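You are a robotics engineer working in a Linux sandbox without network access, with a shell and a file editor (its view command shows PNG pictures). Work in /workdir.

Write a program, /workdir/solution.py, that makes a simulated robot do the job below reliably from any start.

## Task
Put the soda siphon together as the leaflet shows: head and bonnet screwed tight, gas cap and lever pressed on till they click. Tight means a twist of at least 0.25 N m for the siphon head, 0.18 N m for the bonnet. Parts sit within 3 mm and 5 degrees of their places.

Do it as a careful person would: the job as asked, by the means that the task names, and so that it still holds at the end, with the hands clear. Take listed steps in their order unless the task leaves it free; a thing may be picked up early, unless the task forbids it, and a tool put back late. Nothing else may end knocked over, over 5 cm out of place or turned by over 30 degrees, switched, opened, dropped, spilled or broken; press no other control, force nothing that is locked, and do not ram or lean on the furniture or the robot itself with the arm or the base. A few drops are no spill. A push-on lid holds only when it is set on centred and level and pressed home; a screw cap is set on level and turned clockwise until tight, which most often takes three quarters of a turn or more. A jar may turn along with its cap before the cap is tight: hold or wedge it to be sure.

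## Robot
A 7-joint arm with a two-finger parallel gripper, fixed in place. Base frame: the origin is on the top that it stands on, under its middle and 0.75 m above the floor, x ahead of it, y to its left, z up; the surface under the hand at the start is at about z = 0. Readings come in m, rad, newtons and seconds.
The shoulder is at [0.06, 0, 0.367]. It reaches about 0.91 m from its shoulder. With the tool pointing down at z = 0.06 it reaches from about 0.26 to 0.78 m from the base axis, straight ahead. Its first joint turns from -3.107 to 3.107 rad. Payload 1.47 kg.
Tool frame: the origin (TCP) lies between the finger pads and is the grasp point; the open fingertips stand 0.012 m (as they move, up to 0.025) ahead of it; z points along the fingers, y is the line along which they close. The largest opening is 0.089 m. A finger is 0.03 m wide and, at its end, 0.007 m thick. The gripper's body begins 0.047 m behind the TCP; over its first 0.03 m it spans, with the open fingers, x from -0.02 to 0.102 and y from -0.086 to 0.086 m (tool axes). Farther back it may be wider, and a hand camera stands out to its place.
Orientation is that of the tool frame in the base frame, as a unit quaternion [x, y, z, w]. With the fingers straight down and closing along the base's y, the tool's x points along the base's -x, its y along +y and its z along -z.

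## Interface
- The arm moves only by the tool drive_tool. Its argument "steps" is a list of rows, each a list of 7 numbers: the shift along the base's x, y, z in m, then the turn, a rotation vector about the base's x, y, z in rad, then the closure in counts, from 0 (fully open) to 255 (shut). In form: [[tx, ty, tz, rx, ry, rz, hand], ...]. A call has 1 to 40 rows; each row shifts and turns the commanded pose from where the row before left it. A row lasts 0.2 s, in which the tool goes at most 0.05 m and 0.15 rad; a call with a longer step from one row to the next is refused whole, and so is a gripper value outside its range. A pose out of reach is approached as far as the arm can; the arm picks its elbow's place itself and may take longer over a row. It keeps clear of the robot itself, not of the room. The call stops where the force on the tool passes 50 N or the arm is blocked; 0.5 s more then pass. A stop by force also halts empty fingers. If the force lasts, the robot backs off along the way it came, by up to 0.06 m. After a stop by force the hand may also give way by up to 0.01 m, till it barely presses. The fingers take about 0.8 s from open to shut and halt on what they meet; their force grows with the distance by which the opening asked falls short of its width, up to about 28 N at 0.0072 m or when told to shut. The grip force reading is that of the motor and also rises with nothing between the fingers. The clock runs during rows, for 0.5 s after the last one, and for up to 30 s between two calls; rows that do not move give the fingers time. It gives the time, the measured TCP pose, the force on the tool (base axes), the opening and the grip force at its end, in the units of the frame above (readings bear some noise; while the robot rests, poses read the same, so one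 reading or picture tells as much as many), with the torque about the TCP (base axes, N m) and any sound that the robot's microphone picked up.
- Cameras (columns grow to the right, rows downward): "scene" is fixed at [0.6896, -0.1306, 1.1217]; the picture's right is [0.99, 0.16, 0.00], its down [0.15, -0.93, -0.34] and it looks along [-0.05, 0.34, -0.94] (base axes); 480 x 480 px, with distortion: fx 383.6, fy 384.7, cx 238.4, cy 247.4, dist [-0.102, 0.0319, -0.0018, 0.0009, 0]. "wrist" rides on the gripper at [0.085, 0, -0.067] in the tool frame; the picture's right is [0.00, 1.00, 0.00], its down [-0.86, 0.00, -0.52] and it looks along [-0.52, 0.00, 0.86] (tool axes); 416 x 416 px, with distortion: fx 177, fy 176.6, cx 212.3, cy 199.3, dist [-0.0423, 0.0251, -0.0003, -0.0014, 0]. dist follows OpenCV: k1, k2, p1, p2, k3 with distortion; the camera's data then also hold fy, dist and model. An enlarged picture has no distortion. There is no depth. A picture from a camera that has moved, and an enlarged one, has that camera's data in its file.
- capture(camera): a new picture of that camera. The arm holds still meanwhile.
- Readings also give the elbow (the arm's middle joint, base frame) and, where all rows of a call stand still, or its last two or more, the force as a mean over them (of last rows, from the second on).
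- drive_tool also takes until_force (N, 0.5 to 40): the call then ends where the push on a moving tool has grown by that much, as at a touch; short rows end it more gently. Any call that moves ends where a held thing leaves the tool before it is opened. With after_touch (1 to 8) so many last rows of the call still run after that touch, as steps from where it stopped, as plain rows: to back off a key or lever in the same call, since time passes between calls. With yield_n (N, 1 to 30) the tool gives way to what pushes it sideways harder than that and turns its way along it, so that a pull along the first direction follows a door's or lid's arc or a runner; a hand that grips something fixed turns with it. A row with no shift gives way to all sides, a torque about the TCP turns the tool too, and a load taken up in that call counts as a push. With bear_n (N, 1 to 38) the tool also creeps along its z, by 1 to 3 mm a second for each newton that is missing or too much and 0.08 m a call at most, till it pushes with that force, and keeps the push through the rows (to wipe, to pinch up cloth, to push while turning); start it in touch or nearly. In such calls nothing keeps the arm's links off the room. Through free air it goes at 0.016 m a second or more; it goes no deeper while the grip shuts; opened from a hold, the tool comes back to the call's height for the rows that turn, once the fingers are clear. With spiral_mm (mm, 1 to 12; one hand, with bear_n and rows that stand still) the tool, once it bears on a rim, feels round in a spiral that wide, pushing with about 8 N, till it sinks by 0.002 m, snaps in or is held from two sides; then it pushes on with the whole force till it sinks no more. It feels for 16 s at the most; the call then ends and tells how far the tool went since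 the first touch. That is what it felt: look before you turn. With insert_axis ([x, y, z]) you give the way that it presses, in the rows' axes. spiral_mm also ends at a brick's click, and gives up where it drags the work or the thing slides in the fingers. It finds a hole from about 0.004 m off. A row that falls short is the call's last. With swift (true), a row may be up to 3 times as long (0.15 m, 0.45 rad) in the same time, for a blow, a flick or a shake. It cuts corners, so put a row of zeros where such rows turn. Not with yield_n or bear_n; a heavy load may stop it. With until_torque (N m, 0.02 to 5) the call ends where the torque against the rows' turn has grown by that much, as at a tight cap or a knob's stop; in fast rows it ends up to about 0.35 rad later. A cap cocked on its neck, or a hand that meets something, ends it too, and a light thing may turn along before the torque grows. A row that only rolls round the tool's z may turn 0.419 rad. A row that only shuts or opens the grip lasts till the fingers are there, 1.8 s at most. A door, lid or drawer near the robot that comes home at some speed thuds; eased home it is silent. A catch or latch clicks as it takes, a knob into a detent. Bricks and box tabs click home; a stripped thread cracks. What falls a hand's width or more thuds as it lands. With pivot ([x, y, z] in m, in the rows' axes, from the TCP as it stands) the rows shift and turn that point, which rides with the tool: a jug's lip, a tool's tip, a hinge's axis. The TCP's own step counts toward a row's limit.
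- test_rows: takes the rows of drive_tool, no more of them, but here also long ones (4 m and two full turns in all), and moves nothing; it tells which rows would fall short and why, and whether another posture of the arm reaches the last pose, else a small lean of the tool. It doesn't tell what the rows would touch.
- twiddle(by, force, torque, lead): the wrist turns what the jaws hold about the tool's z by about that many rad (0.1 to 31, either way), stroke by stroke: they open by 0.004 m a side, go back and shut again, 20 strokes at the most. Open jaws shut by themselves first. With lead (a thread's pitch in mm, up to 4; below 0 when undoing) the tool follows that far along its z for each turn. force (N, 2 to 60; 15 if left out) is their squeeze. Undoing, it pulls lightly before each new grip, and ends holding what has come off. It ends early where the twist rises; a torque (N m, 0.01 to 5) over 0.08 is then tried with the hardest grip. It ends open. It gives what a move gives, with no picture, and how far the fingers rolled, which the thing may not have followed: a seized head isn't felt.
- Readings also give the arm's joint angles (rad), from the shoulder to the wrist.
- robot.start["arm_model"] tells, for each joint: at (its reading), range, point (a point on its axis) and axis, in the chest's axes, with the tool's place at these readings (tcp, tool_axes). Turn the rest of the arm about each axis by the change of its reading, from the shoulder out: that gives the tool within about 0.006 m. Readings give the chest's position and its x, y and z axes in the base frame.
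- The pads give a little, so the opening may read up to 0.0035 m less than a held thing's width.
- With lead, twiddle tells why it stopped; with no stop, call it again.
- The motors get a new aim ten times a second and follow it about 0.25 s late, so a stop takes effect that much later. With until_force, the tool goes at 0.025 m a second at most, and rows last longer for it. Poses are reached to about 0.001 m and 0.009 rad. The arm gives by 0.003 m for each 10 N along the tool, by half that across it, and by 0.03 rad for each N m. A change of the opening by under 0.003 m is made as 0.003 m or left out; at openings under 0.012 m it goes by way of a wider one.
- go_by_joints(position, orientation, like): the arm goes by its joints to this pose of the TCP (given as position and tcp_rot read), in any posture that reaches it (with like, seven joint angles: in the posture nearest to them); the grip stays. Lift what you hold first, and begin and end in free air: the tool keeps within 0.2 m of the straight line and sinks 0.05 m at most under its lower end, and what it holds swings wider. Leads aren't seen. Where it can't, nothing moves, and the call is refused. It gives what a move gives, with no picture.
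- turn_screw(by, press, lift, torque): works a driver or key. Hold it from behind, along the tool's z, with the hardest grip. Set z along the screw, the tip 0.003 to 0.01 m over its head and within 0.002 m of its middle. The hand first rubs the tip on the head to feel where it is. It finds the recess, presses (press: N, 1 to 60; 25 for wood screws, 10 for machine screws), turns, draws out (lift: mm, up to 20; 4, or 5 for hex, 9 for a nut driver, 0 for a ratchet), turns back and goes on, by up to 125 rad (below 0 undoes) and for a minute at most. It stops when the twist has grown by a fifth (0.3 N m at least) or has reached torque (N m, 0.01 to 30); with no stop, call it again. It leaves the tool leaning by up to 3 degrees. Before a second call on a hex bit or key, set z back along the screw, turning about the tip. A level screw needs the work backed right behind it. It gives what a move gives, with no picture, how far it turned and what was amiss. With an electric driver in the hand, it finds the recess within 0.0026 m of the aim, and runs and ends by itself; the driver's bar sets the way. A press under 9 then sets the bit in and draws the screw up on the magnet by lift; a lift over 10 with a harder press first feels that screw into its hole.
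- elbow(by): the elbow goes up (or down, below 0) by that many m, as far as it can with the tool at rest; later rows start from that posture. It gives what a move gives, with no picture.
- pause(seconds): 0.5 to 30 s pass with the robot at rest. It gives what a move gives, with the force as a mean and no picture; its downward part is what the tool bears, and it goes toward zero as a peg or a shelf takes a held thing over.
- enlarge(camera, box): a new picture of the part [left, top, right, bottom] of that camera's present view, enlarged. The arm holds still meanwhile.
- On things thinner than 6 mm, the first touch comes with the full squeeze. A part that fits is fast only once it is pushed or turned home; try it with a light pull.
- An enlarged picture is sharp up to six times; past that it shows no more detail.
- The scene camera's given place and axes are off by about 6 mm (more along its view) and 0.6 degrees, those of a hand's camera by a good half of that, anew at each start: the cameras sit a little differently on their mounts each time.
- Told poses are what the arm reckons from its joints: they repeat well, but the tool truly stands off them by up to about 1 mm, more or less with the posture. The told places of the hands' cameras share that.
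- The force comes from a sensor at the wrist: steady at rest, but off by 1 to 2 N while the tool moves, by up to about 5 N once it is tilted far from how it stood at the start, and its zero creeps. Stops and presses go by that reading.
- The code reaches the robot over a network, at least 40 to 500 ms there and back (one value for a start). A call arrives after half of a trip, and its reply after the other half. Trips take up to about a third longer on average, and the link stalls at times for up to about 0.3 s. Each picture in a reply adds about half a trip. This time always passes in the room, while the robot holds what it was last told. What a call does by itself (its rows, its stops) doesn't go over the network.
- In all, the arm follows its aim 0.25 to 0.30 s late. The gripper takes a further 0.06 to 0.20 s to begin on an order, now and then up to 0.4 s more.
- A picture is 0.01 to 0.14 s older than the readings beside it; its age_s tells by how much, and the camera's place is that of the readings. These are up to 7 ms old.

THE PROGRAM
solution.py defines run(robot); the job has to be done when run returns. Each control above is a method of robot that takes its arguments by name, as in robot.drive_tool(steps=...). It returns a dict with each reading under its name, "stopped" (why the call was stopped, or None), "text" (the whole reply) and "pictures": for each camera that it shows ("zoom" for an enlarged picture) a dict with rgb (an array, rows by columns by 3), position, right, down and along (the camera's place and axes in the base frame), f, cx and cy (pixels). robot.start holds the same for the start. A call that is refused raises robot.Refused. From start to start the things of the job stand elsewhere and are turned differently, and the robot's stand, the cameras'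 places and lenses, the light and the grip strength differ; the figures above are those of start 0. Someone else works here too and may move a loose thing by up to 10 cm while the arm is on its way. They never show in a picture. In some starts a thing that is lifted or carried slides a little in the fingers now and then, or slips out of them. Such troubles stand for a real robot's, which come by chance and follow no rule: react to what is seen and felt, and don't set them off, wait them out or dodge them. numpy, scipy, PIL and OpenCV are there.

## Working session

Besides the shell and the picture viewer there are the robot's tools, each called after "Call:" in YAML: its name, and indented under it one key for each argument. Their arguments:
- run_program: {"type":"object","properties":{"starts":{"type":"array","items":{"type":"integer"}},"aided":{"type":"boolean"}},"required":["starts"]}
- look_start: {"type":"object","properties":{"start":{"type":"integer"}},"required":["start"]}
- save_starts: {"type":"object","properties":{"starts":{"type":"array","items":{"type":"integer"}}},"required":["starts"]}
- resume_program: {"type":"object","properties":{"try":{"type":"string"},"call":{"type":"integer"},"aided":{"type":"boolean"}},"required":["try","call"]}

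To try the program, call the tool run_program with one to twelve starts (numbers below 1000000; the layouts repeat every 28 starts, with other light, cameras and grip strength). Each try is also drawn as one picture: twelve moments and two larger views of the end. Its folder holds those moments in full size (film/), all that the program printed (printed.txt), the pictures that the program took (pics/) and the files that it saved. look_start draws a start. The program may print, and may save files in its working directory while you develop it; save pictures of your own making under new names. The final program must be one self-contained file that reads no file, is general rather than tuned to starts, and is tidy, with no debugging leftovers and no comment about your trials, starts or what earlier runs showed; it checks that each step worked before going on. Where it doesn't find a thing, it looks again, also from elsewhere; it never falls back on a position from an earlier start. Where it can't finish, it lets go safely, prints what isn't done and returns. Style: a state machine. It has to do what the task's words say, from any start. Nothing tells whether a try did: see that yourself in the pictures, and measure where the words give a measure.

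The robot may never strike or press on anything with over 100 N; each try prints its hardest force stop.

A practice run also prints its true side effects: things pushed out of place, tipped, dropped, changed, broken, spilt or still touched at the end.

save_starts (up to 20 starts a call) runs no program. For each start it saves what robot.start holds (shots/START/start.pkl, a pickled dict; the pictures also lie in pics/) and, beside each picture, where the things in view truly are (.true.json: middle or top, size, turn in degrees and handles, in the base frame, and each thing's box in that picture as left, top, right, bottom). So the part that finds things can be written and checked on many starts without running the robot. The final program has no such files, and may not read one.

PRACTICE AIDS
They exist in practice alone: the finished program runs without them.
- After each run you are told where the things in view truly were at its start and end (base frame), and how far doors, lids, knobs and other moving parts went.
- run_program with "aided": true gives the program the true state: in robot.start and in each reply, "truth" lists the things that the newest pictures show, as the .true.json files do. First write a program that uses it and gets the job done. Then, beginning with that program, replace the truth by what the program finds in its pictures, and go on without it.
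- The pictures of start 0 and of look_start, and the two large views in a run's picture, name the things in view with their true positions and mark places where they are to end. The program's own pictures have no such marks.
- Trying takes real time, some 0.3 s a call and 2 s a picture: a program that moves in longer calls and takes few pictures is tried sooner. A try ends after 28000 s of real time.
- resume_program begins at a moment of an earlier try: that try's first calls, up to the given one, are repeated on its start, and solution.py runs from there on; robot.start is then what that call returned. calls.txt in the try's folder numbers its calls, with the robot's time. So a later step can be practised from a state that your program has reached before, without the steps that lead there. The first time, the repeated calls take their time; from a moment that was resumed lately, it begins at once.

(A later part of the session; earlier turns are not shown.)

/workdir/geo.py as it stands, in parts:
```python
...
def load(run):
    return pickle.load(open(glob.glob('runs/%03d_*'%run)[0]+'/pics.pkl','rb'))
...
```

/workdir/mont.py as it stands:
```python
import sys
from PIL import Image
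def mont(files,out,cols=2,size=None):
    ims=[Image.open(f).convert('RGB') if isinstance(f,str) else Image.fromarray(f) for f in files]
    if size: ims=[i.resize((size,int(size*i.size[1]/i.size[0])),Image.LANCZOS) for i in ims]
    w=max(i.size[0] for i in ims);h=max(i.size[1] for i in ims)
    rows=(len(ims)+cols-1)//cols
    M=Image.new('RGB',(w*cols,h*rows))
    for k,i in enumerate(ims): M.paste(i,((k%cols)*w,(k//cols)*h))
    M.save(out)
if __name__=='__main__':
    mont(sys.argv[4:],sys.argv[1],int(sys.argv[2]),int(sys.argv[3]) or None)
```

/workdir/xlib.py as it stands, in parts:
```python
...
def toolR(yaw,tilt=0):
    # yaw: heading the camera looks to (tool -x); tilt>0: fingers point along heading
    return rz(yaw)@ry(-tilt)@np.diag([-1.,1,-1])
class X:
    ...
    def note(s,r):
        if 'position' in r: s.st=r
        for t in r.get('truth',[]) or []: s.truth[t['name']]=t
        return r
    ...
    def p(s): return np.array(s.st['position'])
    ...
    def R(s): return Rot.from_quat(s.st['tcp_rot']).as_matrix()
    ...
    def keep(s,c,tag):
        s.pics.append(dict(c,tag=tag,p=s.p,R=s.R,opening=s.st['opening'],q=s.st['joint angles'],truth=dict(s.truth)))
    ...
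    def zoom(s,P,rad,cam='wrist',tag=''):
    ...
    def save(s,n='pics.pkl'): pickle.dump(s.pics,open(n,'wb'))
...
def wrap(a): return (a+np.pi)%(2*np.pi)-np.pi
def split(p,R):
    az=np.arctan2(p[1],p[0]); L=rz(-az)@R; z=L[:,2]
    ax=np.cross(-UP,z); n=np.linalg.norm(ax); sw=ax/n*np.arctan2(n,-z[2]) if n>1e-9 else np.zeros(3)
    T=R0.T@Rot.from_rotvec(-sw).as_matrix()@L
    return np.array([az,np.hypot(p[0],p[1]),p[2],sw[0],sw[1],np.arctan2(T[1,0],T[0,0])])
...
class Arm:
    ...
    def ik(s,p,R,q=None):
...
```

View /workdir/v/a.png

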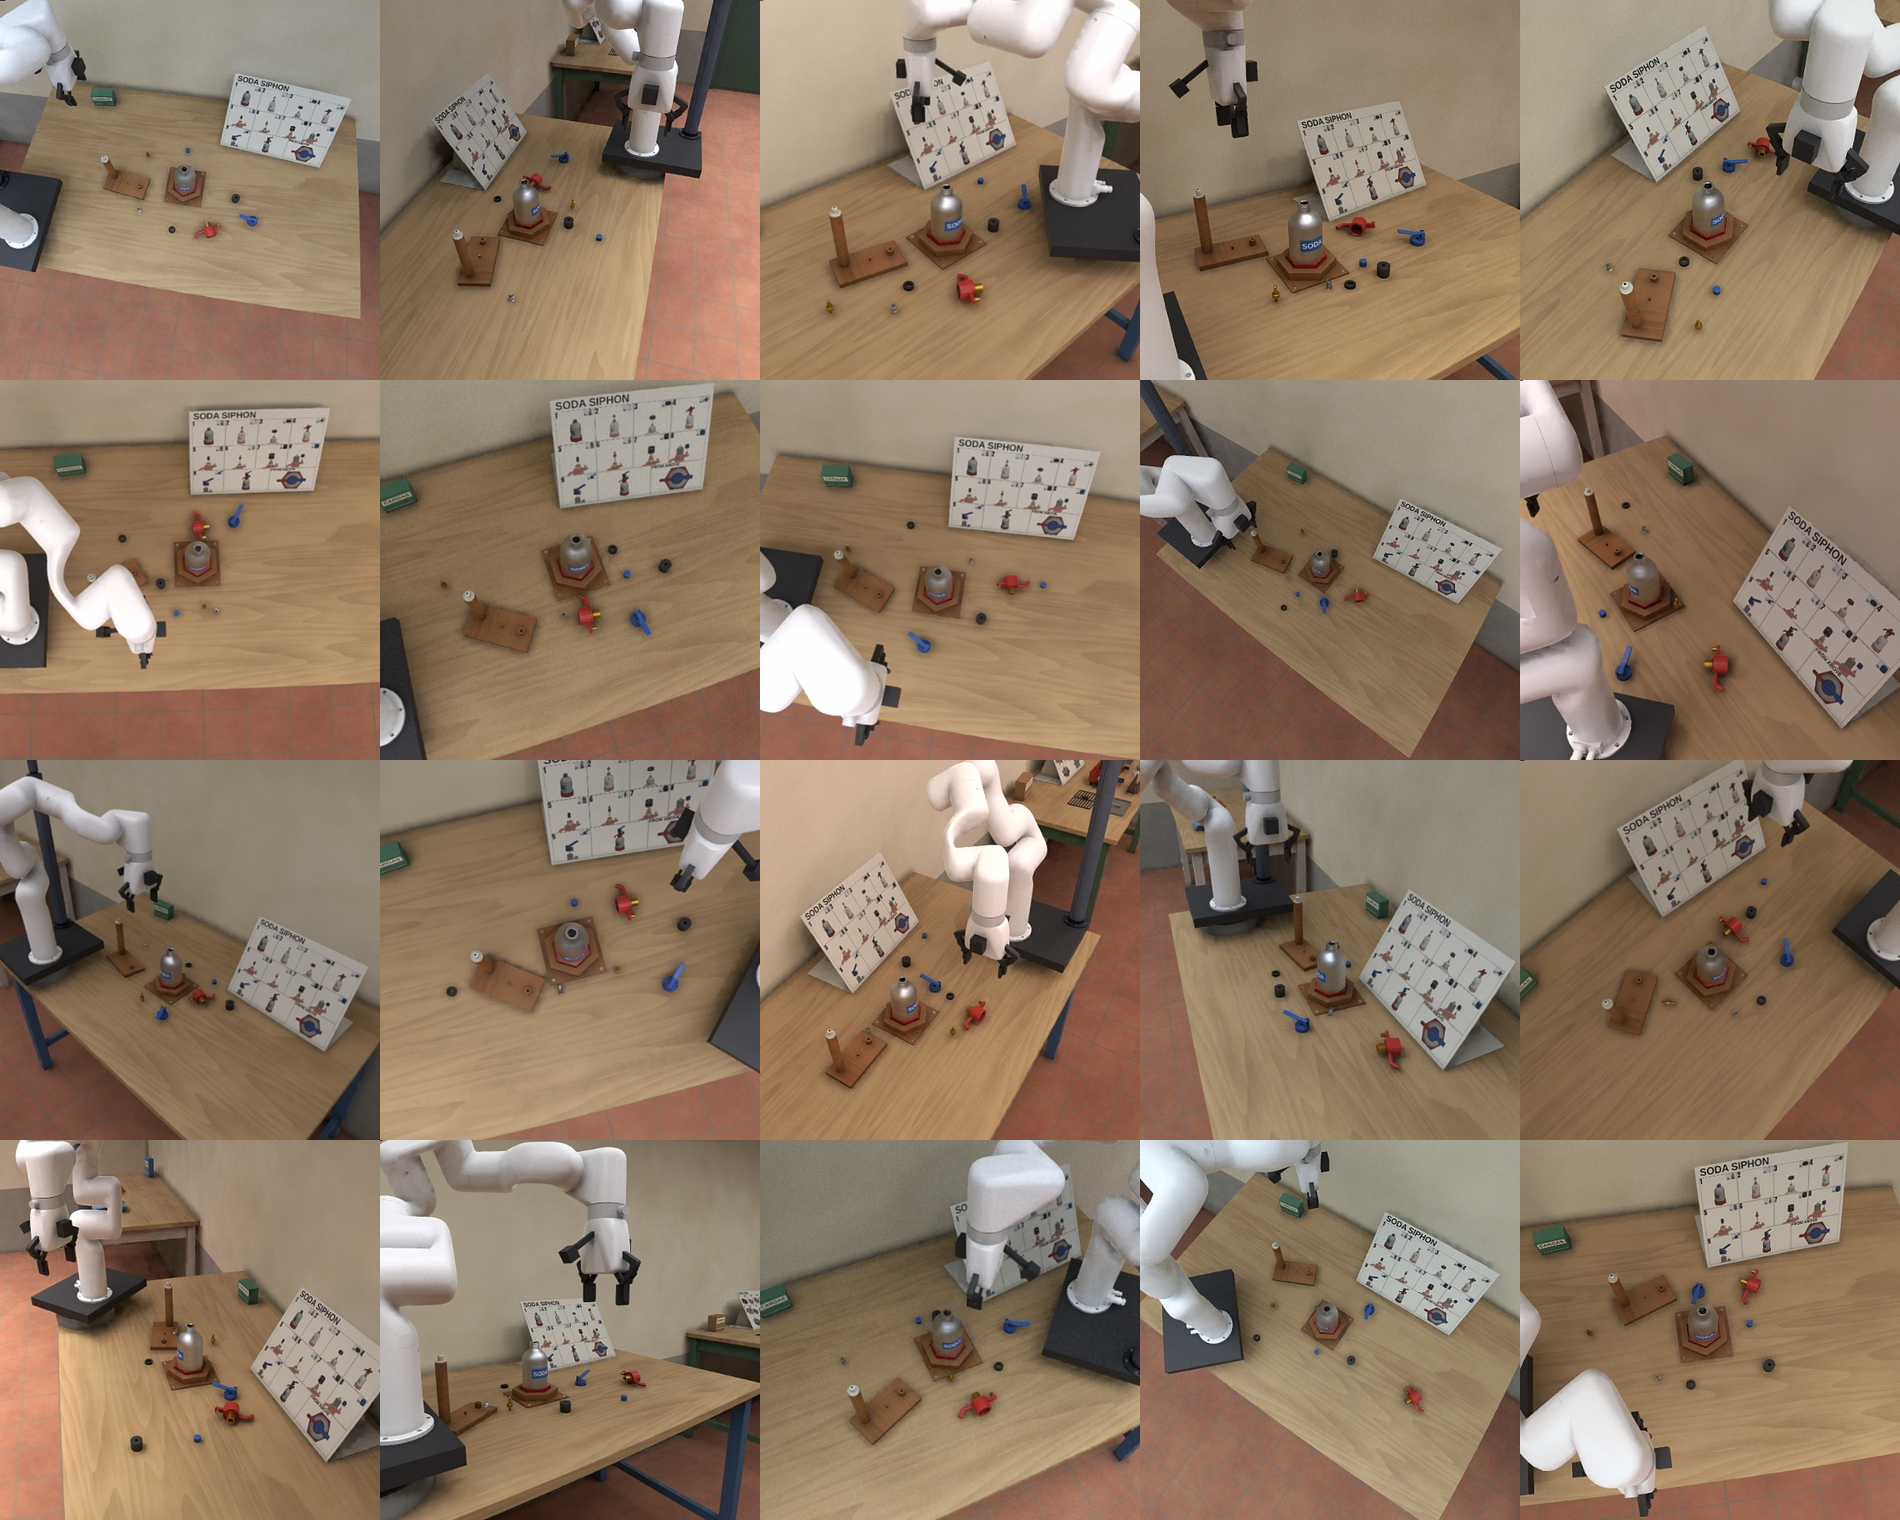

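```bash
cd /workdir
python3 - <<'E'
import pickle,numpy as np,glob
np.set_printoptions(precision=4,suppress=True,linewidth=150)
for s in (0,3):
    st=pickle.load(open(f'shots/{s}/start.pkl','rb'))
    print(st.keys()); 
    for k,v in st['arm_model'].items(): print(k,np.array(v).tolist() if k!='x' else '')
    print({k:v for k,v in st['pictures']['wrist'].items() if k!='rgb'})
P=pickle.load(open(glob.glob('runs/003_*')[0]+'/pics.pkl','rb'))
print([(i,p['tag'],p['rgb'].shape[0],round(p['f']),round(p['cx']),p['opening']) for i,p in enumerate(P)])
P=pickle.load(open(glob.glob('runs/004_*')[0]+'/pics.pkl','rb'))
for i in (0,1): print({k:v for k,v in P[i].items() if k not in('rgb','truth')})
E
```

```text
dict_keys(['stopped', 'text', 'time', 'position', 'tcp_rot', 'contact_force', 'ft_torque', 'opening', 'grip_force', 'joint angles', 'elbow', 'chest position', 'chest axes', 'pictures', 'arm_model'])
at [0.9889, -0.09652, 0.13596, 1.96611, 0.01361, 1.272, -2.02022]
range [[-3.05433, 3.05433], [-2.02458, 2.05949], [-3.05433, 3.05433], [-0.05236, 3.15905], [-3.05433, 3.05433], [-1.65806, 3.10669], [-3.05433, 3.05433]]
point [[0.06, 0.0, 0.0], [0.06, 0.0, 0.0], [0.0445, -0.0236, 0.2917], [0.067, 0.0236, 0.2967], [0.2185, 0.3392, 0.2696], [0.2185, 0.3392, 0.2696], [0.2516, 0.4075, 0.1726]]
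axis [[0.0, 0.0, 1.0], [-0.8354, 0.5496, 0.0], [-0.053, -0.0806, 0.9953], [-0.9018, 0.4319, -0.0131], [0.4161, 0.8601, -0.2951], [-0.9002, 0.4355, -0.0001], [-0.0003, -0.0008, -1.0]]
slides [False, False, False, False, False, False, False]
tcp [0.2515, 0.4074, 0.0228]
tool_axes [[-1.0, 0.0011, 0.0003], [0.0011, 1.0, -0.0008], [-0.0003, -0.0008, -1.0]]
{'position': array([0.1662, 0.4076, 0.4565]), 'right': array([ 0.0015,  1.    , -0.0016]), 'down': array([ 0.8556, -0.0005,  0.5178]), 'along': array([ 0.5178, -0.0021, -0.8556]), 'f': 177.0, 'cx': 212.3, 'cy': 199.3, 'fy': 176.6, 'dist': array([-0.0423,  0.0251, -0.0003, -0.0014,  0.    ]), 'model': 'radial', 'age_s': 0.052}
dict_keys(['stopped', 'text', 'time', 'position', 'tcp_rot', 'contact_force', 'ft_torque', 'opening', 'grip_force', 'joint angles', 'elbow', 'chest position', 'chest axes', 'pictures', 'arm_model'])
at [0.80983, -0.17279, 0.10123, 2.13681, 0.01902, 1.17635, -2.23891]
range [[-3.05433, 3.05433], [-2.02458, 2.05949], [-3.05433, 3.05433], [-0.05236, 3.15905], [-3.05433, 3.05433], [-1.65806, 3.10669], [-3.05433, 3.05433]]
point [[0.06, 0.0, 0.0], [0.06, 0.0, 0.0], [0.0253, -0.0365, 0.2887], [0.0569, 0.0044, 0.2977], [0.2702, 0.2769, 0.2377], [0.2702, 0.2769, 0.2377], [0.3173, 0.3366, 0.1407]]
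axis [[0.0, 0.0, 1.0], [-0.7242, 0.6896, 0.0], [-0.1186, -0.1245, 0.9851], [-0.7892, 0.6139, -0.0174], [0.5722, 0.7247, -0.3839], [-0.7848, 0.6197, 0.0001], [0.0002, 0.0004, -1.0]]
slides [False, False, False, False, False, False, False]
tcp [0.3173, 0.3367, -0.0091]
tool_axes [[-1.0, 0.0003, -0.0002], [0.0003, 1.0, 0.0004], [0.0002, 0.0004, -1.0]]
{'position': array([0.2307, 0.3368, 0.427 ]), 'right': array([0.0006, 1.    , 0.0015]), 'down': array([ 0.8555, -0.0013,  0.5178]), 'along': array([ 0.5178,  0.001 , -0.8555]), 'f': 177.0, 'cx': 212.3, 'cy': 199.3, 'fy': 176.6, 'dist': array([-0.0423,  0.0251, -0.0003, -0.0014,  0.    ]), 'model': 'radial', 'age_s': 0.035}
[(0, 'fing', 416, 359, 207, 0.0747), (1, 'fing', 416, 359, 207, 0.0607), (2, 'fing', 416, 359, 207, 0.0467), (3, 'fing', 416, 359, 207, 0.0329), (4, 'fing', 416, 359, 207, 0.0189), (5, 'fing', 416, 359, 207, 0.008), (6, 'fing', 416, 359, 207, 0.0), (7, 'fing', 416, 359, 207, 0.0888)]
{'position': array([0.3968, 0.4012, 1.0934]), 'right': array([-0.8461, -0.5331,  0.    ]), 'down': array([-0.5208,  0.8265, -0.2138]), 'along': array([ 0.114 , -0.1809, -0.9769]), 'f': 551.7, 'cx': 238.4, 'cy': 247.4, 'fy': 553.3, 'dist': array([-0.102 ,  0.0319, -0.0018,  0.0009,  0.    ]), 'model': 'radial', 'age_s': 0.057, 'tag': '', 'p': array([0.3831, 0.0036, 0.3641]), 'R': array([[-1.   , -0.002, -0.   ],
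       [-0.002,  1.   ,  0.002],
       [-0.   ,  0.002, -1.   ]]), 'opening': 0.0889, 'q': [1.278, -1.004, -0.876, 2.363, -0.703, 1.567, -2.436]}
{'position': array([0.4088, 0.0571, 0.1488]), 'right': array([ 0.6757,  0.7371, -0.002 ]), 'down': array([ 0.6305, -0.5765,  0.5196]), 'along': array([ 0.3818, -0.3525, -0.8544]), 'f': 489.6, 'cx': 208.2, 'cy': 183.2, 'age_s': 0.036, 'tag': 'siphon head', 'p': array([ 0.473 , -0.0012,  0.0798]), 'R': array([[-0.7378,  0.675 , -0.0007],
       [ 0.675 ,  0.7378, -0.0019],
       [-0.0007, -0.0019, -1.    ]]), 'opening': 0.0889, 'q': [1.962, -0.803, -2.044, 2.349, -1.18, 0.768, -1.593]}
```

```bash
cd /workdir && cat > e15.py <<'E'
SH=np.array([.06,0,0])
def az(p): return np.arctan2(p[1],p[0]-.06)
def vpose(p,heading,tilt=0): return np.array(p,float),toolR(heading,tilt)
def ikq(x,p,R):
    a=az(p); tw=wrap(-(np.arctan2(R[1,0],R[0,0])-a))
    return x.arm.ik(p,R,[a,0.2,0,1.6,0,1.0,tw])
def jg(x,p,R):
    q=ikq(x,np.array(p),R)
    if q is None: print('no ik',p); return False
    try: x.note(x.r.go_by_joints(position=list(map(float,p)),orientation=list(map(float,Rot.from_matrix(R).as_quat())),like=list(map(float,q))))
    except x.r.Refused as e: print('refused',p,e); return False
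    return True
def tile(x,box,tag,cam='wrist'):
    z=x.note(x.r.enlarge(camera=cam,box=box))['pictures']['zoom']; x.keep(z,tag)
def clampr(P,lo,hi):
    d=np.array(P[:2])-SH[:2]; r=np.linalg.norm(d); return SH[:2]+d/r*np.clip(r,lo,hi)
def run(robot):
    x=X(robot); x.arm=Arm(robot.start)
    jg(x,[.38,0,.45],toolR(.25,.2))
    tile(x,[0,0,416,416],'over'); tile(x,[0,0,480,480],'scene','scene')
    for b in ([20,80,228,288],[188,80,396,288]): tile(x,b,'overtile')
    if 'siphon bottle' not in x.truth:
        tile(x,[104,100,312,308],'overtile')
    B=np.array(x.truth['siphon bottle']['centre']); B[2]=.171; a=az(B)
    for k in range(4):
        jg(x,[*clampr(B,.3,.58),.42],toolR(a+np.pi/4+k*np.pi/2))
        for b in ([0,70,160,230],[128,70,288,230],[256,70,416,230]): tile(x,b,'survey')
        tile(x,[0,0,416,416],'wide')
        x.zoom(B,.04,tag='neck')
    for k in range(4):
        jg(x,[*B[:2],.23],toolR(a+np.pi/4+(3-k)*np.pi/2)); x.zoom(B,.035,tag='neck')
    jg(x,[*clampr(B,.3,.58),.32],toolR(a+np.pi/4))
    for n in ['riser tube','neck seal','siphon head','valve spring','valve pin','bonnet','gas cap','soda lever']:
        if n not in x.truth: print('unseen',n); continue
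        P=np.array(x.truth[n]['centre']); h=np.arctan2(P[1]-B[1],P[0]-B[0])+np.pi/2
        if n=='riser tube': P[2]=.175
        for k in range(2):
            hh=h+k*np.pi
            if abs(wrap(hh-az(P)))<.15: hh+=.3
            if jg(x,[*clampr(P,.29,.63),.31],toolR(hh)): x.zoom(P,.075 if n in('siphon head','soda lever') else .04,tag=n)
    x.save()
E
cat xlib.py e15.py > solution.py
```

```text
(no output)
```

Call:
run_program:
  starts: [0,1,2,4,5,6,7,8,9,10]
  aided: true

```text
start 0: the program crashed; ended at 7 s after 6 calls; force stops 0; side effects: none; picture: runs/017_start0/film.png
truly, at the start (base frame, m): riser tube middle [0.315, 0.29, 0.101], turned -7.0 degrees; neck seal middle [0.579, 0.115, 0.004], turned 138.0 degrees; valve spring middle [0.441, 0.172, 0.011], turned -113.0 degrees; valve pin middle [0.429, 0.402, 0.021], turned 144.0 degrees; siphon head middle [0.71, 0.13, 0.02], turned -153.0 degrees; bonnet middle [0.802, 0.273, 0.014], turned -157.0 degrees; gas cap middle [0.585, 0.454, 0.008], turned -168.0 degrees; soda lever middle [0.858, 0.196, 0.02], turned 85.0 degrees; peg board middle [0.368, 0.269, 0.084], turned -7.0 degrees; gas cartridge box middle [0.18, 0.645, 0.036], turned 6.0 degrees
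truly, at the end (base frame, m): riser tube middle [0.315, 0.29, 0.101], turned -7.0 degrees; neck seal middle [0.579, 0.115, 0.004], turned 138.0 degrees; valve spring middle [0.441, 0.172, 0.011], turned -113.0 degrees; valve pin middle [0.429, 0.402, 0.021], turned 144.0 degrees; siphon head middle [0.71, 0.13, 0.02], turned -153.0 degrees; bonnet middle [0.802, 0.273, 0.014], turned -157.0 degrees; gas cap middle [0.585, 0.454, 0.008], turned -168.0 degrees; soda lever middle [0.858, 0.196, 0.02], turned 85.0 degrees
Traceback (most recent call last):
  File "solution.py", line 158, in run
    B=np.array(x.truth['siphon bottle']['centre']); B[2]=.171; a=az(B)
               ~~~~~~~^^^^^^^^^^^^^^^^^
KeyError: 'siphon bottle'

start 1: the program ran to its end; ended at 104 s after 70 calls; force stops 0; side effects: none; picture: runs/017_start1/film.png
truly, at the start (base frame, m): riser tube middle [0.69, -0.37, 0.101], turned -164.0 degrees; neck seal middle [0.373, -0.443, 0.004], turned -144.0 degrees; valve spring middle [0.723, -0.232, 0.011], turned 90.0 degrees; valve pin middle [0.342, -0.18, 0.021], turned -112.0 degrees; siphon head middle [0.271, -0.337, 0.02], turned 83.0 degrees; bonnet middle [0.42, -0.17, 0.014], turned 51.0 degrees; gas cap middle [0.448, -0.064, 0.008], turned 107.0 degrees; soda lever middle [0.091, -0.306, 0.02], turned -136.0 degrees; siphon bottle middle [0.45, -0.295, 0.088], turned 180.0 degrees
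truly, at the end (base frame, m): riser tube middle [0.69, -0.37, 0.101], turned -164.0 degrees; neck seal middle [0.373, -0.443, 0.004], turned -144.0 degrees; valve spring middle [0.723, -0.232, 0.011], turned 90.0 degrees; valve pin middle [0.342, -0.18, 0.021], turned -112.0 degrees; siphon head middle [0.271, -0.337, 0.02], turned 83.0 degrees; bonnet middle [0.42, -0.17, 0.014], turned 51.0 degrees; gas cap middle [0.448, -0.064, 0.008], turned 107.0 degrees; soda lever middle [0.091, -0.306, 0.02], turned -136.0 degrees; leaflet middle [0.134, -0.608, 0.133], turned -178.0 degrees; siphon bottle middle [0.45, -0.295, 0.088], turned 180.0 degrees

start 2: the program ran to its end; ended at 99 s after 70 calls; force stops 0; side effects: none; picture: runs/017_start2/film.png
truly, at the start (base frame, m): riser tube middle [0.62, 0.233, 0.101], turned -148.0 degrees; neck seal middle [0.457, 0.277, 0.004], turned 122.0 degrees; valve spring middle [0.477, 0.352, 0.011], turned 73.0 degrees; valve pin middle [0.613, 0.371, 0.021], turned 57.0 degrees; siphon head middle [0.317, 0.281, 0.02], turned -72.0 degrees; bonnet middle [0.264, 0.049, 0.014], turned -92.0 degrees; gas cap middle [0.305, -0.169, 0.008], turned 10.0 degrees; soda lever middle [0.176, -0.081, 0.02], turned -177.0 degrees; siphon bottle middle [0.385, 0.11, 0.088], turned -135.0 degrees; leaflet middle [0.399, -0.329, 0.133], turned -133.0 degrees; peg board middle [0.565, 0.216, 0.084], turned -148.0 degrees
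truly, at the end (base frame, m): riser tube middle [0.62, 0.233, 0.101], turned -148.0 degrees; neck seal middle [0.457, 0.277, 0.004], turned 122.0 degrees; valve spring middle [0.477, 0.352, 0.011], turned 73.0 degrees; valve pin middle [0.613, 0.371, 0.021], turned 57.0 degrees; siphon head middle [0.317, 0.281, 0.02], turned -72.0 degrees; bonnet middle [0.264, 0.049, 0.014], turned -92.0 degrees; gas cap middle [0.305, -0.169, 0.008], turned 10.0 degrees; soda lever middle [0.176, -0.081, 0.02], turned -177.0 degrees; leaflet middle [0.399, -0.329, 0.133], turned -133.0 degrees; siphon bottle middle [0.385, 0.11, 0.088], turned -135.0 degrees

start 4: the program ran to its end; ended at 126 s after 70 calls; force stops 0; side effects: none; picture: runs/017_start4/film.png
truly, at the start (base frame, m): riser tube middle [0.656, -0.268, 0.101], turned -152.0 degrees; neck seal middle [0.464, -0.287, 0.004], turned 104.0 degrees; valve spring middle [0.587, -0.422, 0.011], turned 158.0 degrees; valve pin middle [0.583, -0.154, 0.021], turned -125.0 degrees; siphon head middle [0.013, -0.325, 0.02], turned 116.0 degrees; bonnet middle [0.211, -0.434, 0.014], turned -157.0 degrees; gas cap middle [0.484, -0.175, 0.008], turned 168.0 degrees; soda lever middle [0.121, -0.364, 0.02], turned 27.0 degrees; siphon bottle middle [0.35, -0.295, 0.088], turned 180.0 degrees
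truly, at the end (base frame, m): riser tube middle [0.656, -0.268, 0.101], turned -152.0 degrees; neck seal middle [0.464, -0.287, 0.004], turned 104.0 degrees; valve spring middle [0.587, -0.422, 0.011], turned 158.0 degrees; valve pin middle [0.583, -0.154, 0.021], turned -125.0 degrees; siphon head middle [0.013, -0.325, 0.02], turned 116.0 degrees; bonnet middle [0.211, -0.434, 0.014], turned -157.0 degrees; gas cap middle [0.484, -0.175, 0.008], turned 168.0 degrees; soda lever middle [0.121, -0.364, 0.02], turned 27.0 degrees; leaflet middle [0.086, -0.604, 0.133], turned 178.0 degrees; siphon bottle middle [0.35, -0.295, 0.088], turned 180.0 degrees

start 5: the program ran to its end; ended at 93 s after 70 calls; force stops 0; side effects: none; picture: runs/017_start5/film.png
truly, at the start (base frame, m): riser tube middle [0.291, 0.119, 0.101], turned 31.0 degrees; neck seal middle [0.357, 0.287, 0.004], turned -110.0 degrees; valve spring middle [0.655, 0.035, 0.011], turned -103.0 degrees; valve pin middle [0.619, 0.05, 0.021], turned -75.0 degrees; siphon head middle [0.615, 0.322, 0.02], turned 99.0 degrees; bonnet middle [0.482, 0.129, 0.014], turned 43.0 degrees; gas cap middle [0.53, 0.034, 0.008], turned -109.0 degrees; soda lever middle [0.736, 0.349, 0.02], turned -30.0 degrees; peg board middle [0.346, 0.134, 0.084], turned 31.0 degrees; siphon bottle middle [0.6, 0.195, 0.088], turned 0.0 degrees
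truly, at the end (base frame, m): riser tube middle [0.291, 0.119, 0.101], turned 31.0 degrees; neck seal middle [0.357, 0.287, 0.004], turned -110.0 degrees; valve spring middle [0.655, 0.035, 0.011], turned -103.0 degrees; valve pin middle [0.619, 0.05, 0.021], turned -75.0 degrees; siphon head middle [0.615, 0.322, 0.02], turned 99.0 degrees; bonnet middle [0.482, 0.129, 0.014], turned 43.0 degrees; gas cap middle [0.53, 0.034, 0.008], turned -109.0 degrees; soda lever middle [0.736, 0.349, 0.02], turned -30.0 degrees; siphon bottle middle [0.6, 0.195, 0.088], turned 0.0 degrees; leaflet middle [0.796, 0.534, 0.133], turned 1.0 degrees; peg board middle [0.346, 0.134, 0.084], turned 31.0 degrees

start 6: the program crashed; ended at 7 s after 6 calls; force stops 0; side effects: none; picture: runs/017_start6/film.png
truly, at the start (base frame, m): riser tube middle [0.329, 0.187, 0.101], turned -33.0 degrees; neck seal middle [0.713, 0.263, 0.004], turned 141.0 degrees; valve spring middle [0.53, 0.124, 0.011], turned 106.0 degrees; valve pin middle [0.254, 0.296, 0.021], turned 165.0 degrees; siphon head middle [0.591, 0.111, 0.02], turned 83.0 degrees; bonnet middle [0.828, 0.171, 0.014], turned -89.0 degrees; gas cap middle [0.723, 0.182, 0.008], turned 41.0 degrees; soda lever middle [0.71, 0.04, 0.02], turned -176.0 degrees; gas cartridge box middle [0.18, 0.595, 0.036], turned 6.0 degrees; peg board middle [0.367, 0.145, 0.084], turned -33.0 degrees
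truly, at the end (base frame, m): riser tube middle [0.329, 0.187, 0.101], turned -33.0 degrees; neck seal middle [0.713, 0.263, 0.004], turned 141.0 degrees; valve spring middle [0.53, 0.124, 0.011], turned 106.0 degrees; valve pin middle [0.254, 0.296, 0.021], turned 165.0 degrees; siphon head middle [0.591, 0.111, 0.02], turned 83.0 degrees; bonnet middle [0.828, 0.171, 0.014], turned -89.0 degrees; gas cap middle [0.723, 0.182, 0.008], turned 41.0 degrees; soda lever middle [0.71, 0.04, 0.02], turned -176.0 degrees
Traceback (most recent call last):
  File "solution.py", line 158, in run
    B=np.array(x.truth['siphon bottle']['centre']); B[2]=.171; a=az(B)
               ~~~~~~~^^^^^^^^^^^^^^^^^
KeyError: 'siphon bottle'

start 7: the program ran to its end; ended at 101 s after 70 calls; force stops 0; side effects: none; picture: runs/017_start7/film.png
truly, at the start (base frame, m): riser tube middle [0.22, 0.201, 0.101], turned -20.0 degrees; neck seal middle [0.366, 0.411, 0.004], turned -147.0 degrees; valve spring middle [0.584, 0.313, 0.011], turned -2.0 degrees; valve pin middle [0.184, 0.284, 0.021], turned -109.0 degrees; siphon head middle [0.727, 0.245, 0.02], turned 12.0 degrees; bonnet middle [0.639, 0.126, 0.014], turned 1.0 degrees; gas cap middle [0.82, 0.266, 0.008], turned 159.0 degrees; soda lever middle [0.469, 0.027, 0.02], turned 62.0 degrees
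truly, at the end (base frame, m): riser tube middle [0.22, 0.201, 0.101], turned -20.0 degrees; neck seal middle [0.366, 0.411, 0.004], turned -147.0 degrees; valve spring middle [0.584, 0.313, 0.011], turned -2.0 degrees; siphon head middle [0.727, 0.245, 0.02], turned 12.0 degrees; bonnet middle [0.639, 0.126, 0.014], turned 1.0 degrees; gas cap middle [0.82, 0.266, 0.008], turned 159.0 degrees; soda lever middle [0.469, 0.027, 0.02], turned 62.0 degrees; siphon bottle middle [0.5, 0.195, 0.088], turned 0.0 degrees; peg board middle [0.266, 0.168, 0.084], turned -20.0 degrees

start 8: the program ran to its end; ended at 101 s after 70 calls; force stops 0; side effects: none; picture: runs/017_start8/film.png
truly, at the start (base frame, m): riser tube middle [0.274, 0.112, 0.101], turned 14.0 degrees; neck seal middle [0.524, -0.034, 0.004], turned 100.0 degrees; valve spring middle [0.455, 0.076, 0.011], turned 113.0 degrees; valve pin middle [0.363, 0.297, 0.021], turned 57.0 degrees; siphon head middle [0.742, 0.186, 0.02], turned -137.0 degrees; bonnet middle [0.55, 0.296, 0.014], turned 143.0 degrees; gas cap middle [0.534, 0.047, 0.008], turned -94.0 degrees; soda lever middle [0.66, 0.071, 0.02], turned -142.0 degrees; peg board middle [0.331, 0.111, 0.084], turned 14.0 degrees; siphon bottle middle [0.55, 0.195, 0.088], turned 0.0 degrees
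truly, at the end (base frame, m): riser tube middle [0.274, 0.112, 0.101], turned 14.0 degrees; neck seal middle [0.524, -0.034, 0.004], turned 100.0 degrees; valve spring middle [0.455, 0.076, 0.011], turned 113.0 degrees; valve pin middle [0.363, 0.297, 0.021], turned 57.0 degrees; siphon head middle [0.742, 0.186, 0.02], turned -137.0 degrees; bonnet middle [0.55, 0.296, 0.014], turned 143.0 degrees; gas cap middle [0.534, 0.047, 0.008], turned -94.0 degrees; soda lever middle [0.66, 0.071, 0.02], turned -142.0 degrees; siphon bottle middle [0.55, 0.195, 0.088], turned 0.0 degrees; peg board middle [0.331, 0.111, 0.084], turned 14.0 degrees

start 9: the program ran to its end; ended at 98 s after 70 calls; force stops 0; side effects: none; picture: runs/017_start9/film.png
truly, at the start (base frame, m): riser tube middle [0.662, 0.257, 0.101], turned -121.0 degrees; neck seal middle [0.815, 0.226, 0.004], turned -40.0 degrees; valve spring middle [0.71, 0.129, 0.011], turned -78.0 degrees; valve pin middle [0.443, -0.048, 0.026], turned 15.0 degrees; siphon head middle [0.284, -0.186, 0.02], turned -169.0 degrees; gas cap middle [0.383, 0.137, 0.008], turned -57.0 degrees; soda lever middle [0.25, 0.025, 0.02], turned -92.0 degrees; peg board middle [0.621, 0.218, 0.084], turned -121.0 degrees; siphon bottle middle [0.456, 0.039, 0.088], turned -135.0 degrees
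truly, at the end (base frame, m): riser tube middle [0.662, 0.257, 0.101], turned -121.0 degrees; neck seal middle [0.815, 0.226, 0.004], turned -40.0 degrees; valve spring middle [0.71, 0.129, 0.011], turned -78.0 degrees; valve pin middle [0.443, -0.048, 0.026], turned 15.0 degrees; siphon head middle [0.284, -0.186, 0.02], turned -169.0 degrees; bonnet middle [0.156, -0.083, 0.014], turned 57.0 degrees; gas cap middle [0.383, 0.137, 0.008], turned -57.0 degrees; soda lever middle [0.25, 0.025, 0.02], turned -92.0 degrees; siphon bottle middle [0.456, 0.039, 0.088], turned -135.0 degrees; peg board middle [0.621, 0.218, 0.084], turned -121.0 degrees

start 10: the program ran to its end; ended at 110 s after 70 calls; force stops 0; side effects: none; picture: runs/017_start10/film.png
truly, at the start (base frame, m): riser tube middle [0.157, 0.287, 0.101], turned -11.0 degrees; neck seal middle [0.403, 0.437, 0.004], turned 164.0 degrees; valve spring middle [0.171, 0.402, 0.011], turned -15.0 degrees; valve pin middle [0.436, 0.161, 0.021], turned 80.0 degrees; siphon head middle [0.595, 0.315, 0.02], turned 66.0 degrees; bonnet middle [0.684, 0.358, 0.014], turned 171.0 degrees; gas cap middle [0.553, 0.426, 0.008], turned 30.0 degrees; soda lever middle [0.552, 0.146, 0.02], turned -152.0 degrees; siphon bottle middle [0.45, 0.295, 0.088], turned 0.0 degrees; peg board middle [0.208, 0.262, 0.084], turned -11.0 degrees
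truly, at the end (base frame, m): riser tube middle [0.157, 0.287, 0.101], turned -11.0 degrees; neck seal middle [0.403, 0.437, 0.004], turned 164.0 degrees; valve spring middle [0.171, 0.402, 0.011], turned -15.0 degrees; valve pin middle [0.436, 0.161, 0.021], turned 80.0 degrees; siphon head middle [0.595, 0.315, 0.02], turned 66.0 degrees; bonnet middle [0.684, 0.358, 0.014], turned 171.0 degrees; gas cap middle [0.553, 0.426, 0.008], turned 30.0 degrees; soda lever middle [0.552, 0.146, 0.02], turned -152.0 degrees; siphon bottle middle [0.45, 0.295, 0.088], turned 0.0 degrees
```

```bash
cd /workdir && cat > pm.py <<'E'
import sys,pickle,glob
from mont import mont
# pm.py run[_startN] a b cols size [tagfilter]
r=sys.argv[1]
D=glob.glob('runs/%03d_%s'%(int(r.split('_')[0]),'start'+r.split('_')[1] if '_' in r else '*'))[0]
P=pickle.load(open(D+'/pics.pkl','rb'))
a,b=int(sys.argv[2]),int(sys.argv[3])
S=list(enumerate(P))[a:b]
if len(sys.argv)>6: S=[(i,p) for i,p in S if any(t in p['tag'] for t in sys.argv[6].split(','))]
print([(i,p['tag']) for i,p in S])
mont([p['rgb'] for i,p in S],'v/a.png',int(sys.argv[4]),int(sys.argv[5]) if len(sys.argv)>5 else 400)
E
python3 pm.py 17_9 0 48 8 240; cat runs/017_start*/printed.txt | head
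```

```text
[(0, 'over'), (1, 'scene'), (2, 'overtile'), (3, 'overtile'), (4, 'survey'), (5, 'survey'), (6, 'survey'), (7, 'wide'), (8, 'neck'), (9, 'survey'), (10, 'survey'), (11, 'survey'), (12, 'wide'), (13, 'neck'), (14, 'survey'), (15, 'survey'), (16, 'survey'), (17, 'wide'), (18, 'neck'), (19, 'survey'), (20, 'survey'), (21, 'survey'), (22, 'wide'), (23, 'neck'), (24, 'neck'), (25, 'neck'), (26, 'neck'), (27, 'neck'), (28, 'riser tube'), (29, 'riser tube'), (30, 'neck seal'), (31, 'neck seal'), (32, 'siphon head'), (33, 'siphon head'), (34, 'valve spring'), (35, 'valve spring'), (36, 'valve pin'), (37, 'valve pin'), (38, 'bonnet'), (39, 'bonnet'), (40, 'gas cap'), (41, 'gas cap'), (42, 'soda lever'), (43, 'soda lever')]
Traceback (most recent call last):
  File "solution.py", line 158, in run
    B=np.array(x.truth['siphon bottle']['centre']); B[2]=.171; a=az(B)
               ~~~~~~~^^^^^^^^^^^^^^^^^
KeyError: 'siphon bottle'
Traceback (most recent call last):
```

View /workdir/v/a.png

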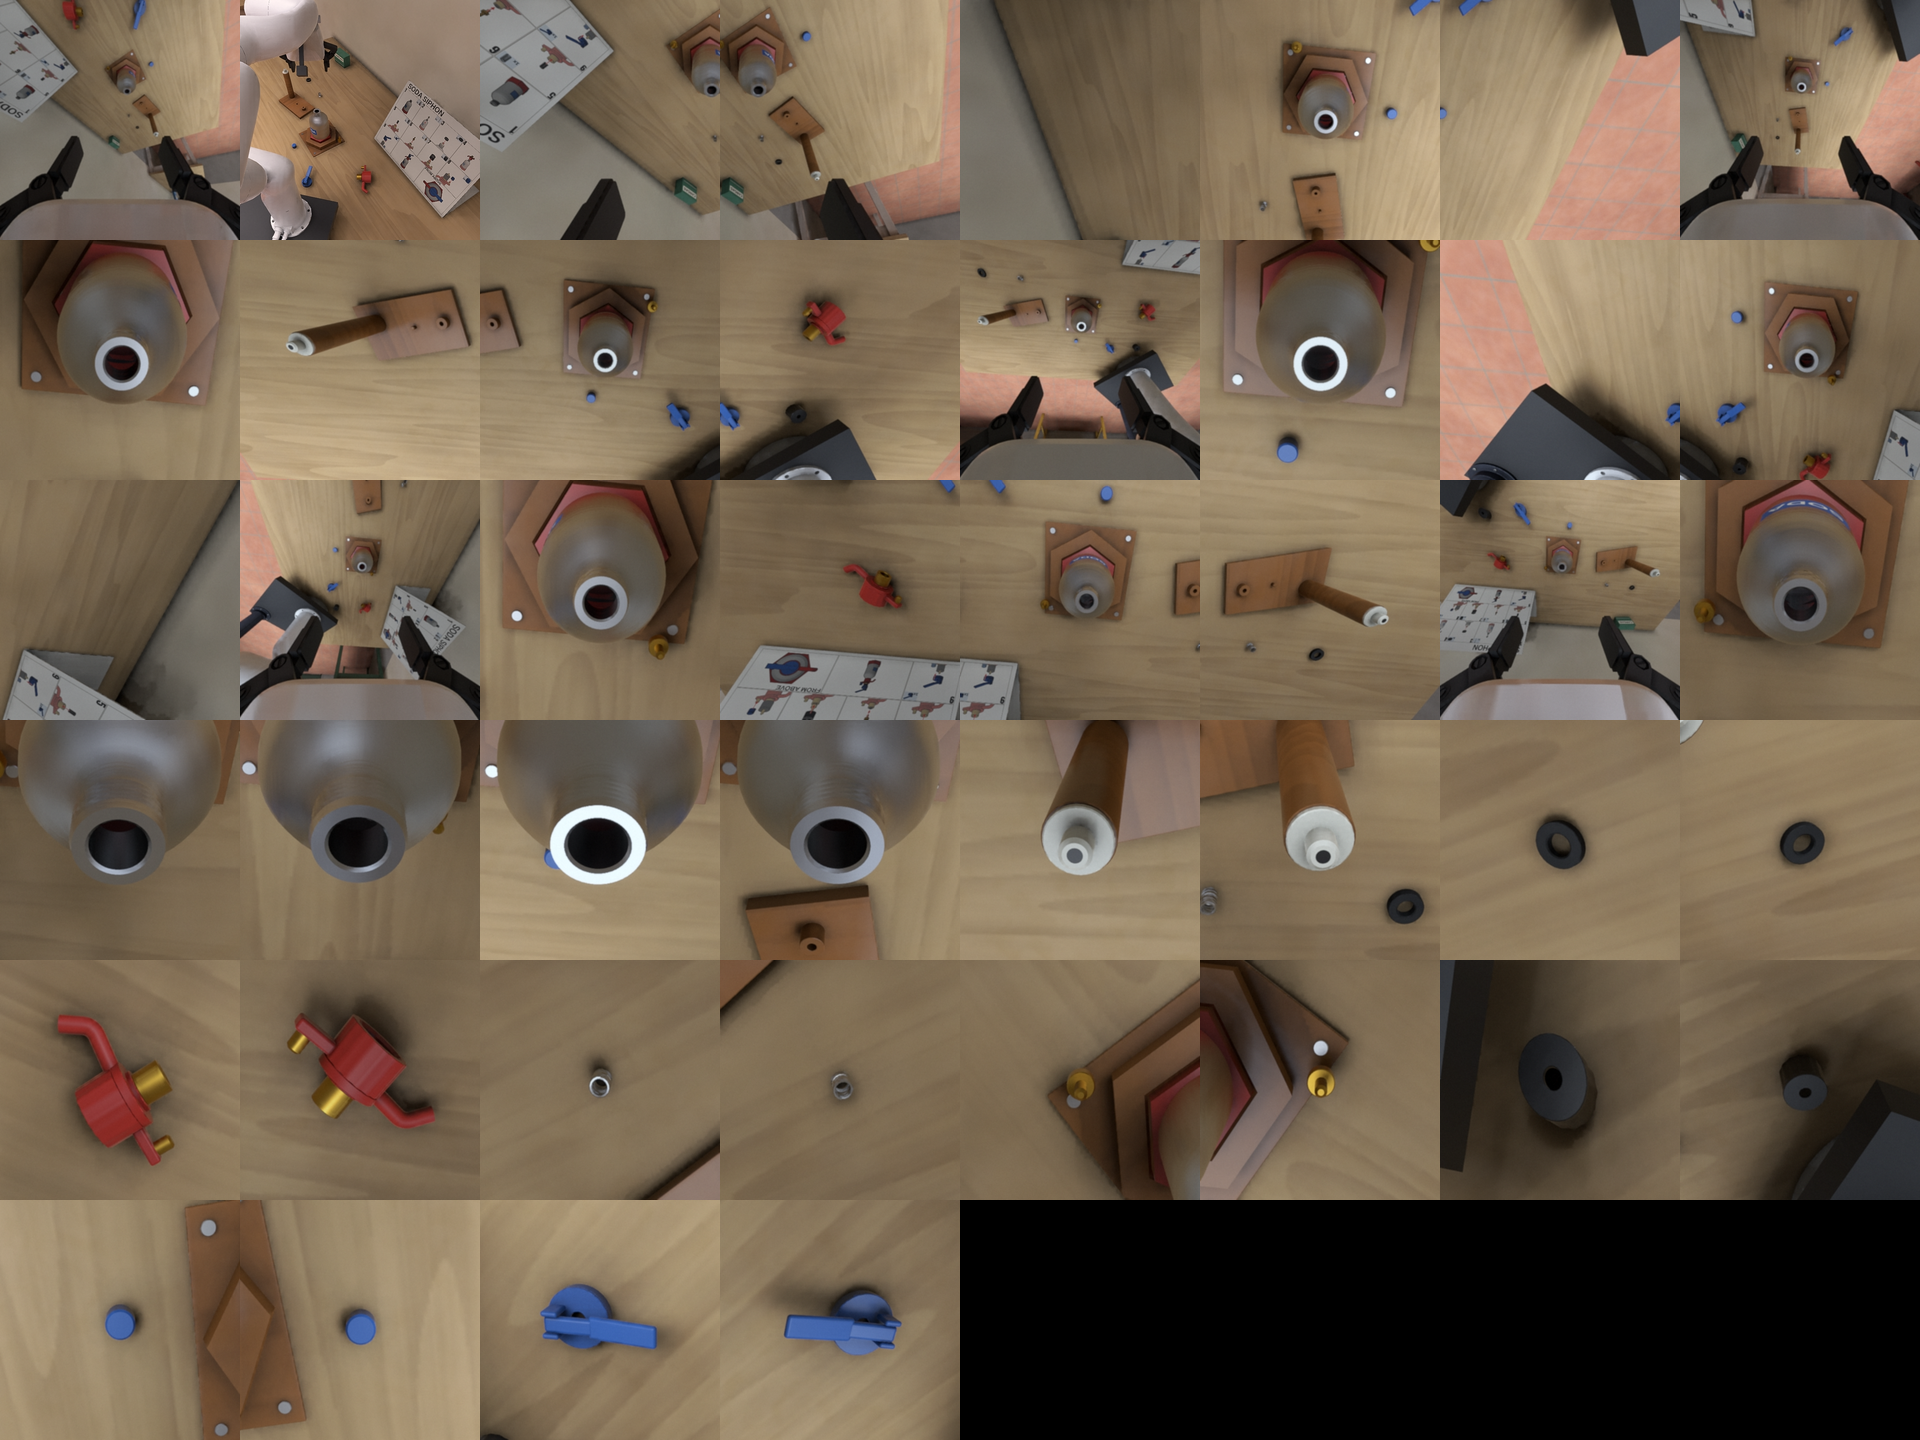

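```bash
cd /workdir && cat > c1.py <<'E'
import pickle,glob,numpy as np,cv2
from mont import mont
np.set_printoptions(precision=2,suppress=True,linewidth=170)
ims=[]
for s in (1,2,4,5,7,8,9,10):
    P=pickle.load(open(f'runs/017_start{s}/pics.pkl','rb'))
    row=[]
    for tag in ('neck seal','siphon head','valve spring','valve pin','bonnet','soda lever'):
        for p in [p for p in P if p['tag']==tag]:
            im=p['rgb']
            if tag in('valve spring','valve pin'): im=cv2.resize(im[124:292,124:292],(416,416))
            row.append(im)
    ims+=row+[np.zeros((416,416,3),np.uint8)]*(12-len(row))
    o=[]
    for p in P:
        if p['tag'] in('survey',):
            l=np.log(p['rgb'].reshape(-1,3)+8.); m=np.median(l,0); o.append([l[:,1].mean(),np.median(l[:,0]-l[:,1]),np.median(l[:,2]-l[:,1])])
    o=np.array(o); print(s,np.exp(o[:,0]).round(0),o[1::3,1],o[1::3,2])
mont(ims,'v/a.png',12,165)
E
python3 c1.py
```

```text
1 [ 98. 104. 139. 128. 110.  92. 132. 113. 102. 112. 102. 122.] [0.16 0.16 0.16 0.16] [-0.27 -0.26 -0.27 -0.27]
2 [127. 111. 107. 134. 111. 108.  92. 109. 132. 133. 117. 131.] [0.18 0.18 0.18 0.18] [-0.28 -0.27 -0.28 -0.28]
4 [151. 139. 143. 157. 131. 118. 140. 128. 142. 138. 135. 136.] [0.18 0.18 0.18 0.18] [-0.29 -0.28 -0.29 -0.3 ]
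5 [142. 118. 110. 161. 117. 136. 109. 132. 145. 151. 123. 149.] [0.23 0.23 0.22 0.22] [-0.3  -0.3  -0.29 -0.29]
7 [129. 120.  95. 134. 124. 130. 106. 115. 132. 124. 123. 153.] [0.19 0.19 0.18 0.18] [-0.3  -0.3  -0.29 -0.29]
8 [138. 112. 124. 125. 109. 137.  98. 119. 138. 130. 131. 141.] [0.16 0.17 0.16 0.16] [-0.28 -0.28 -0.26 -0.26]
9 [100. 128. 146. 137. 108. 105. 126. 106. 101. 106. 112. 119.] [0.14 0.13 0.14 0.14] [-0.24 -0.23 -0.24 -0.24]
10 [126. 109. 102. 123. 103. 113.  86. 109. 124. 125. 113. 113.] [0.22 0.22 0.21 0.21] [-0.32 -0.32 -0.3  -0.31]
```

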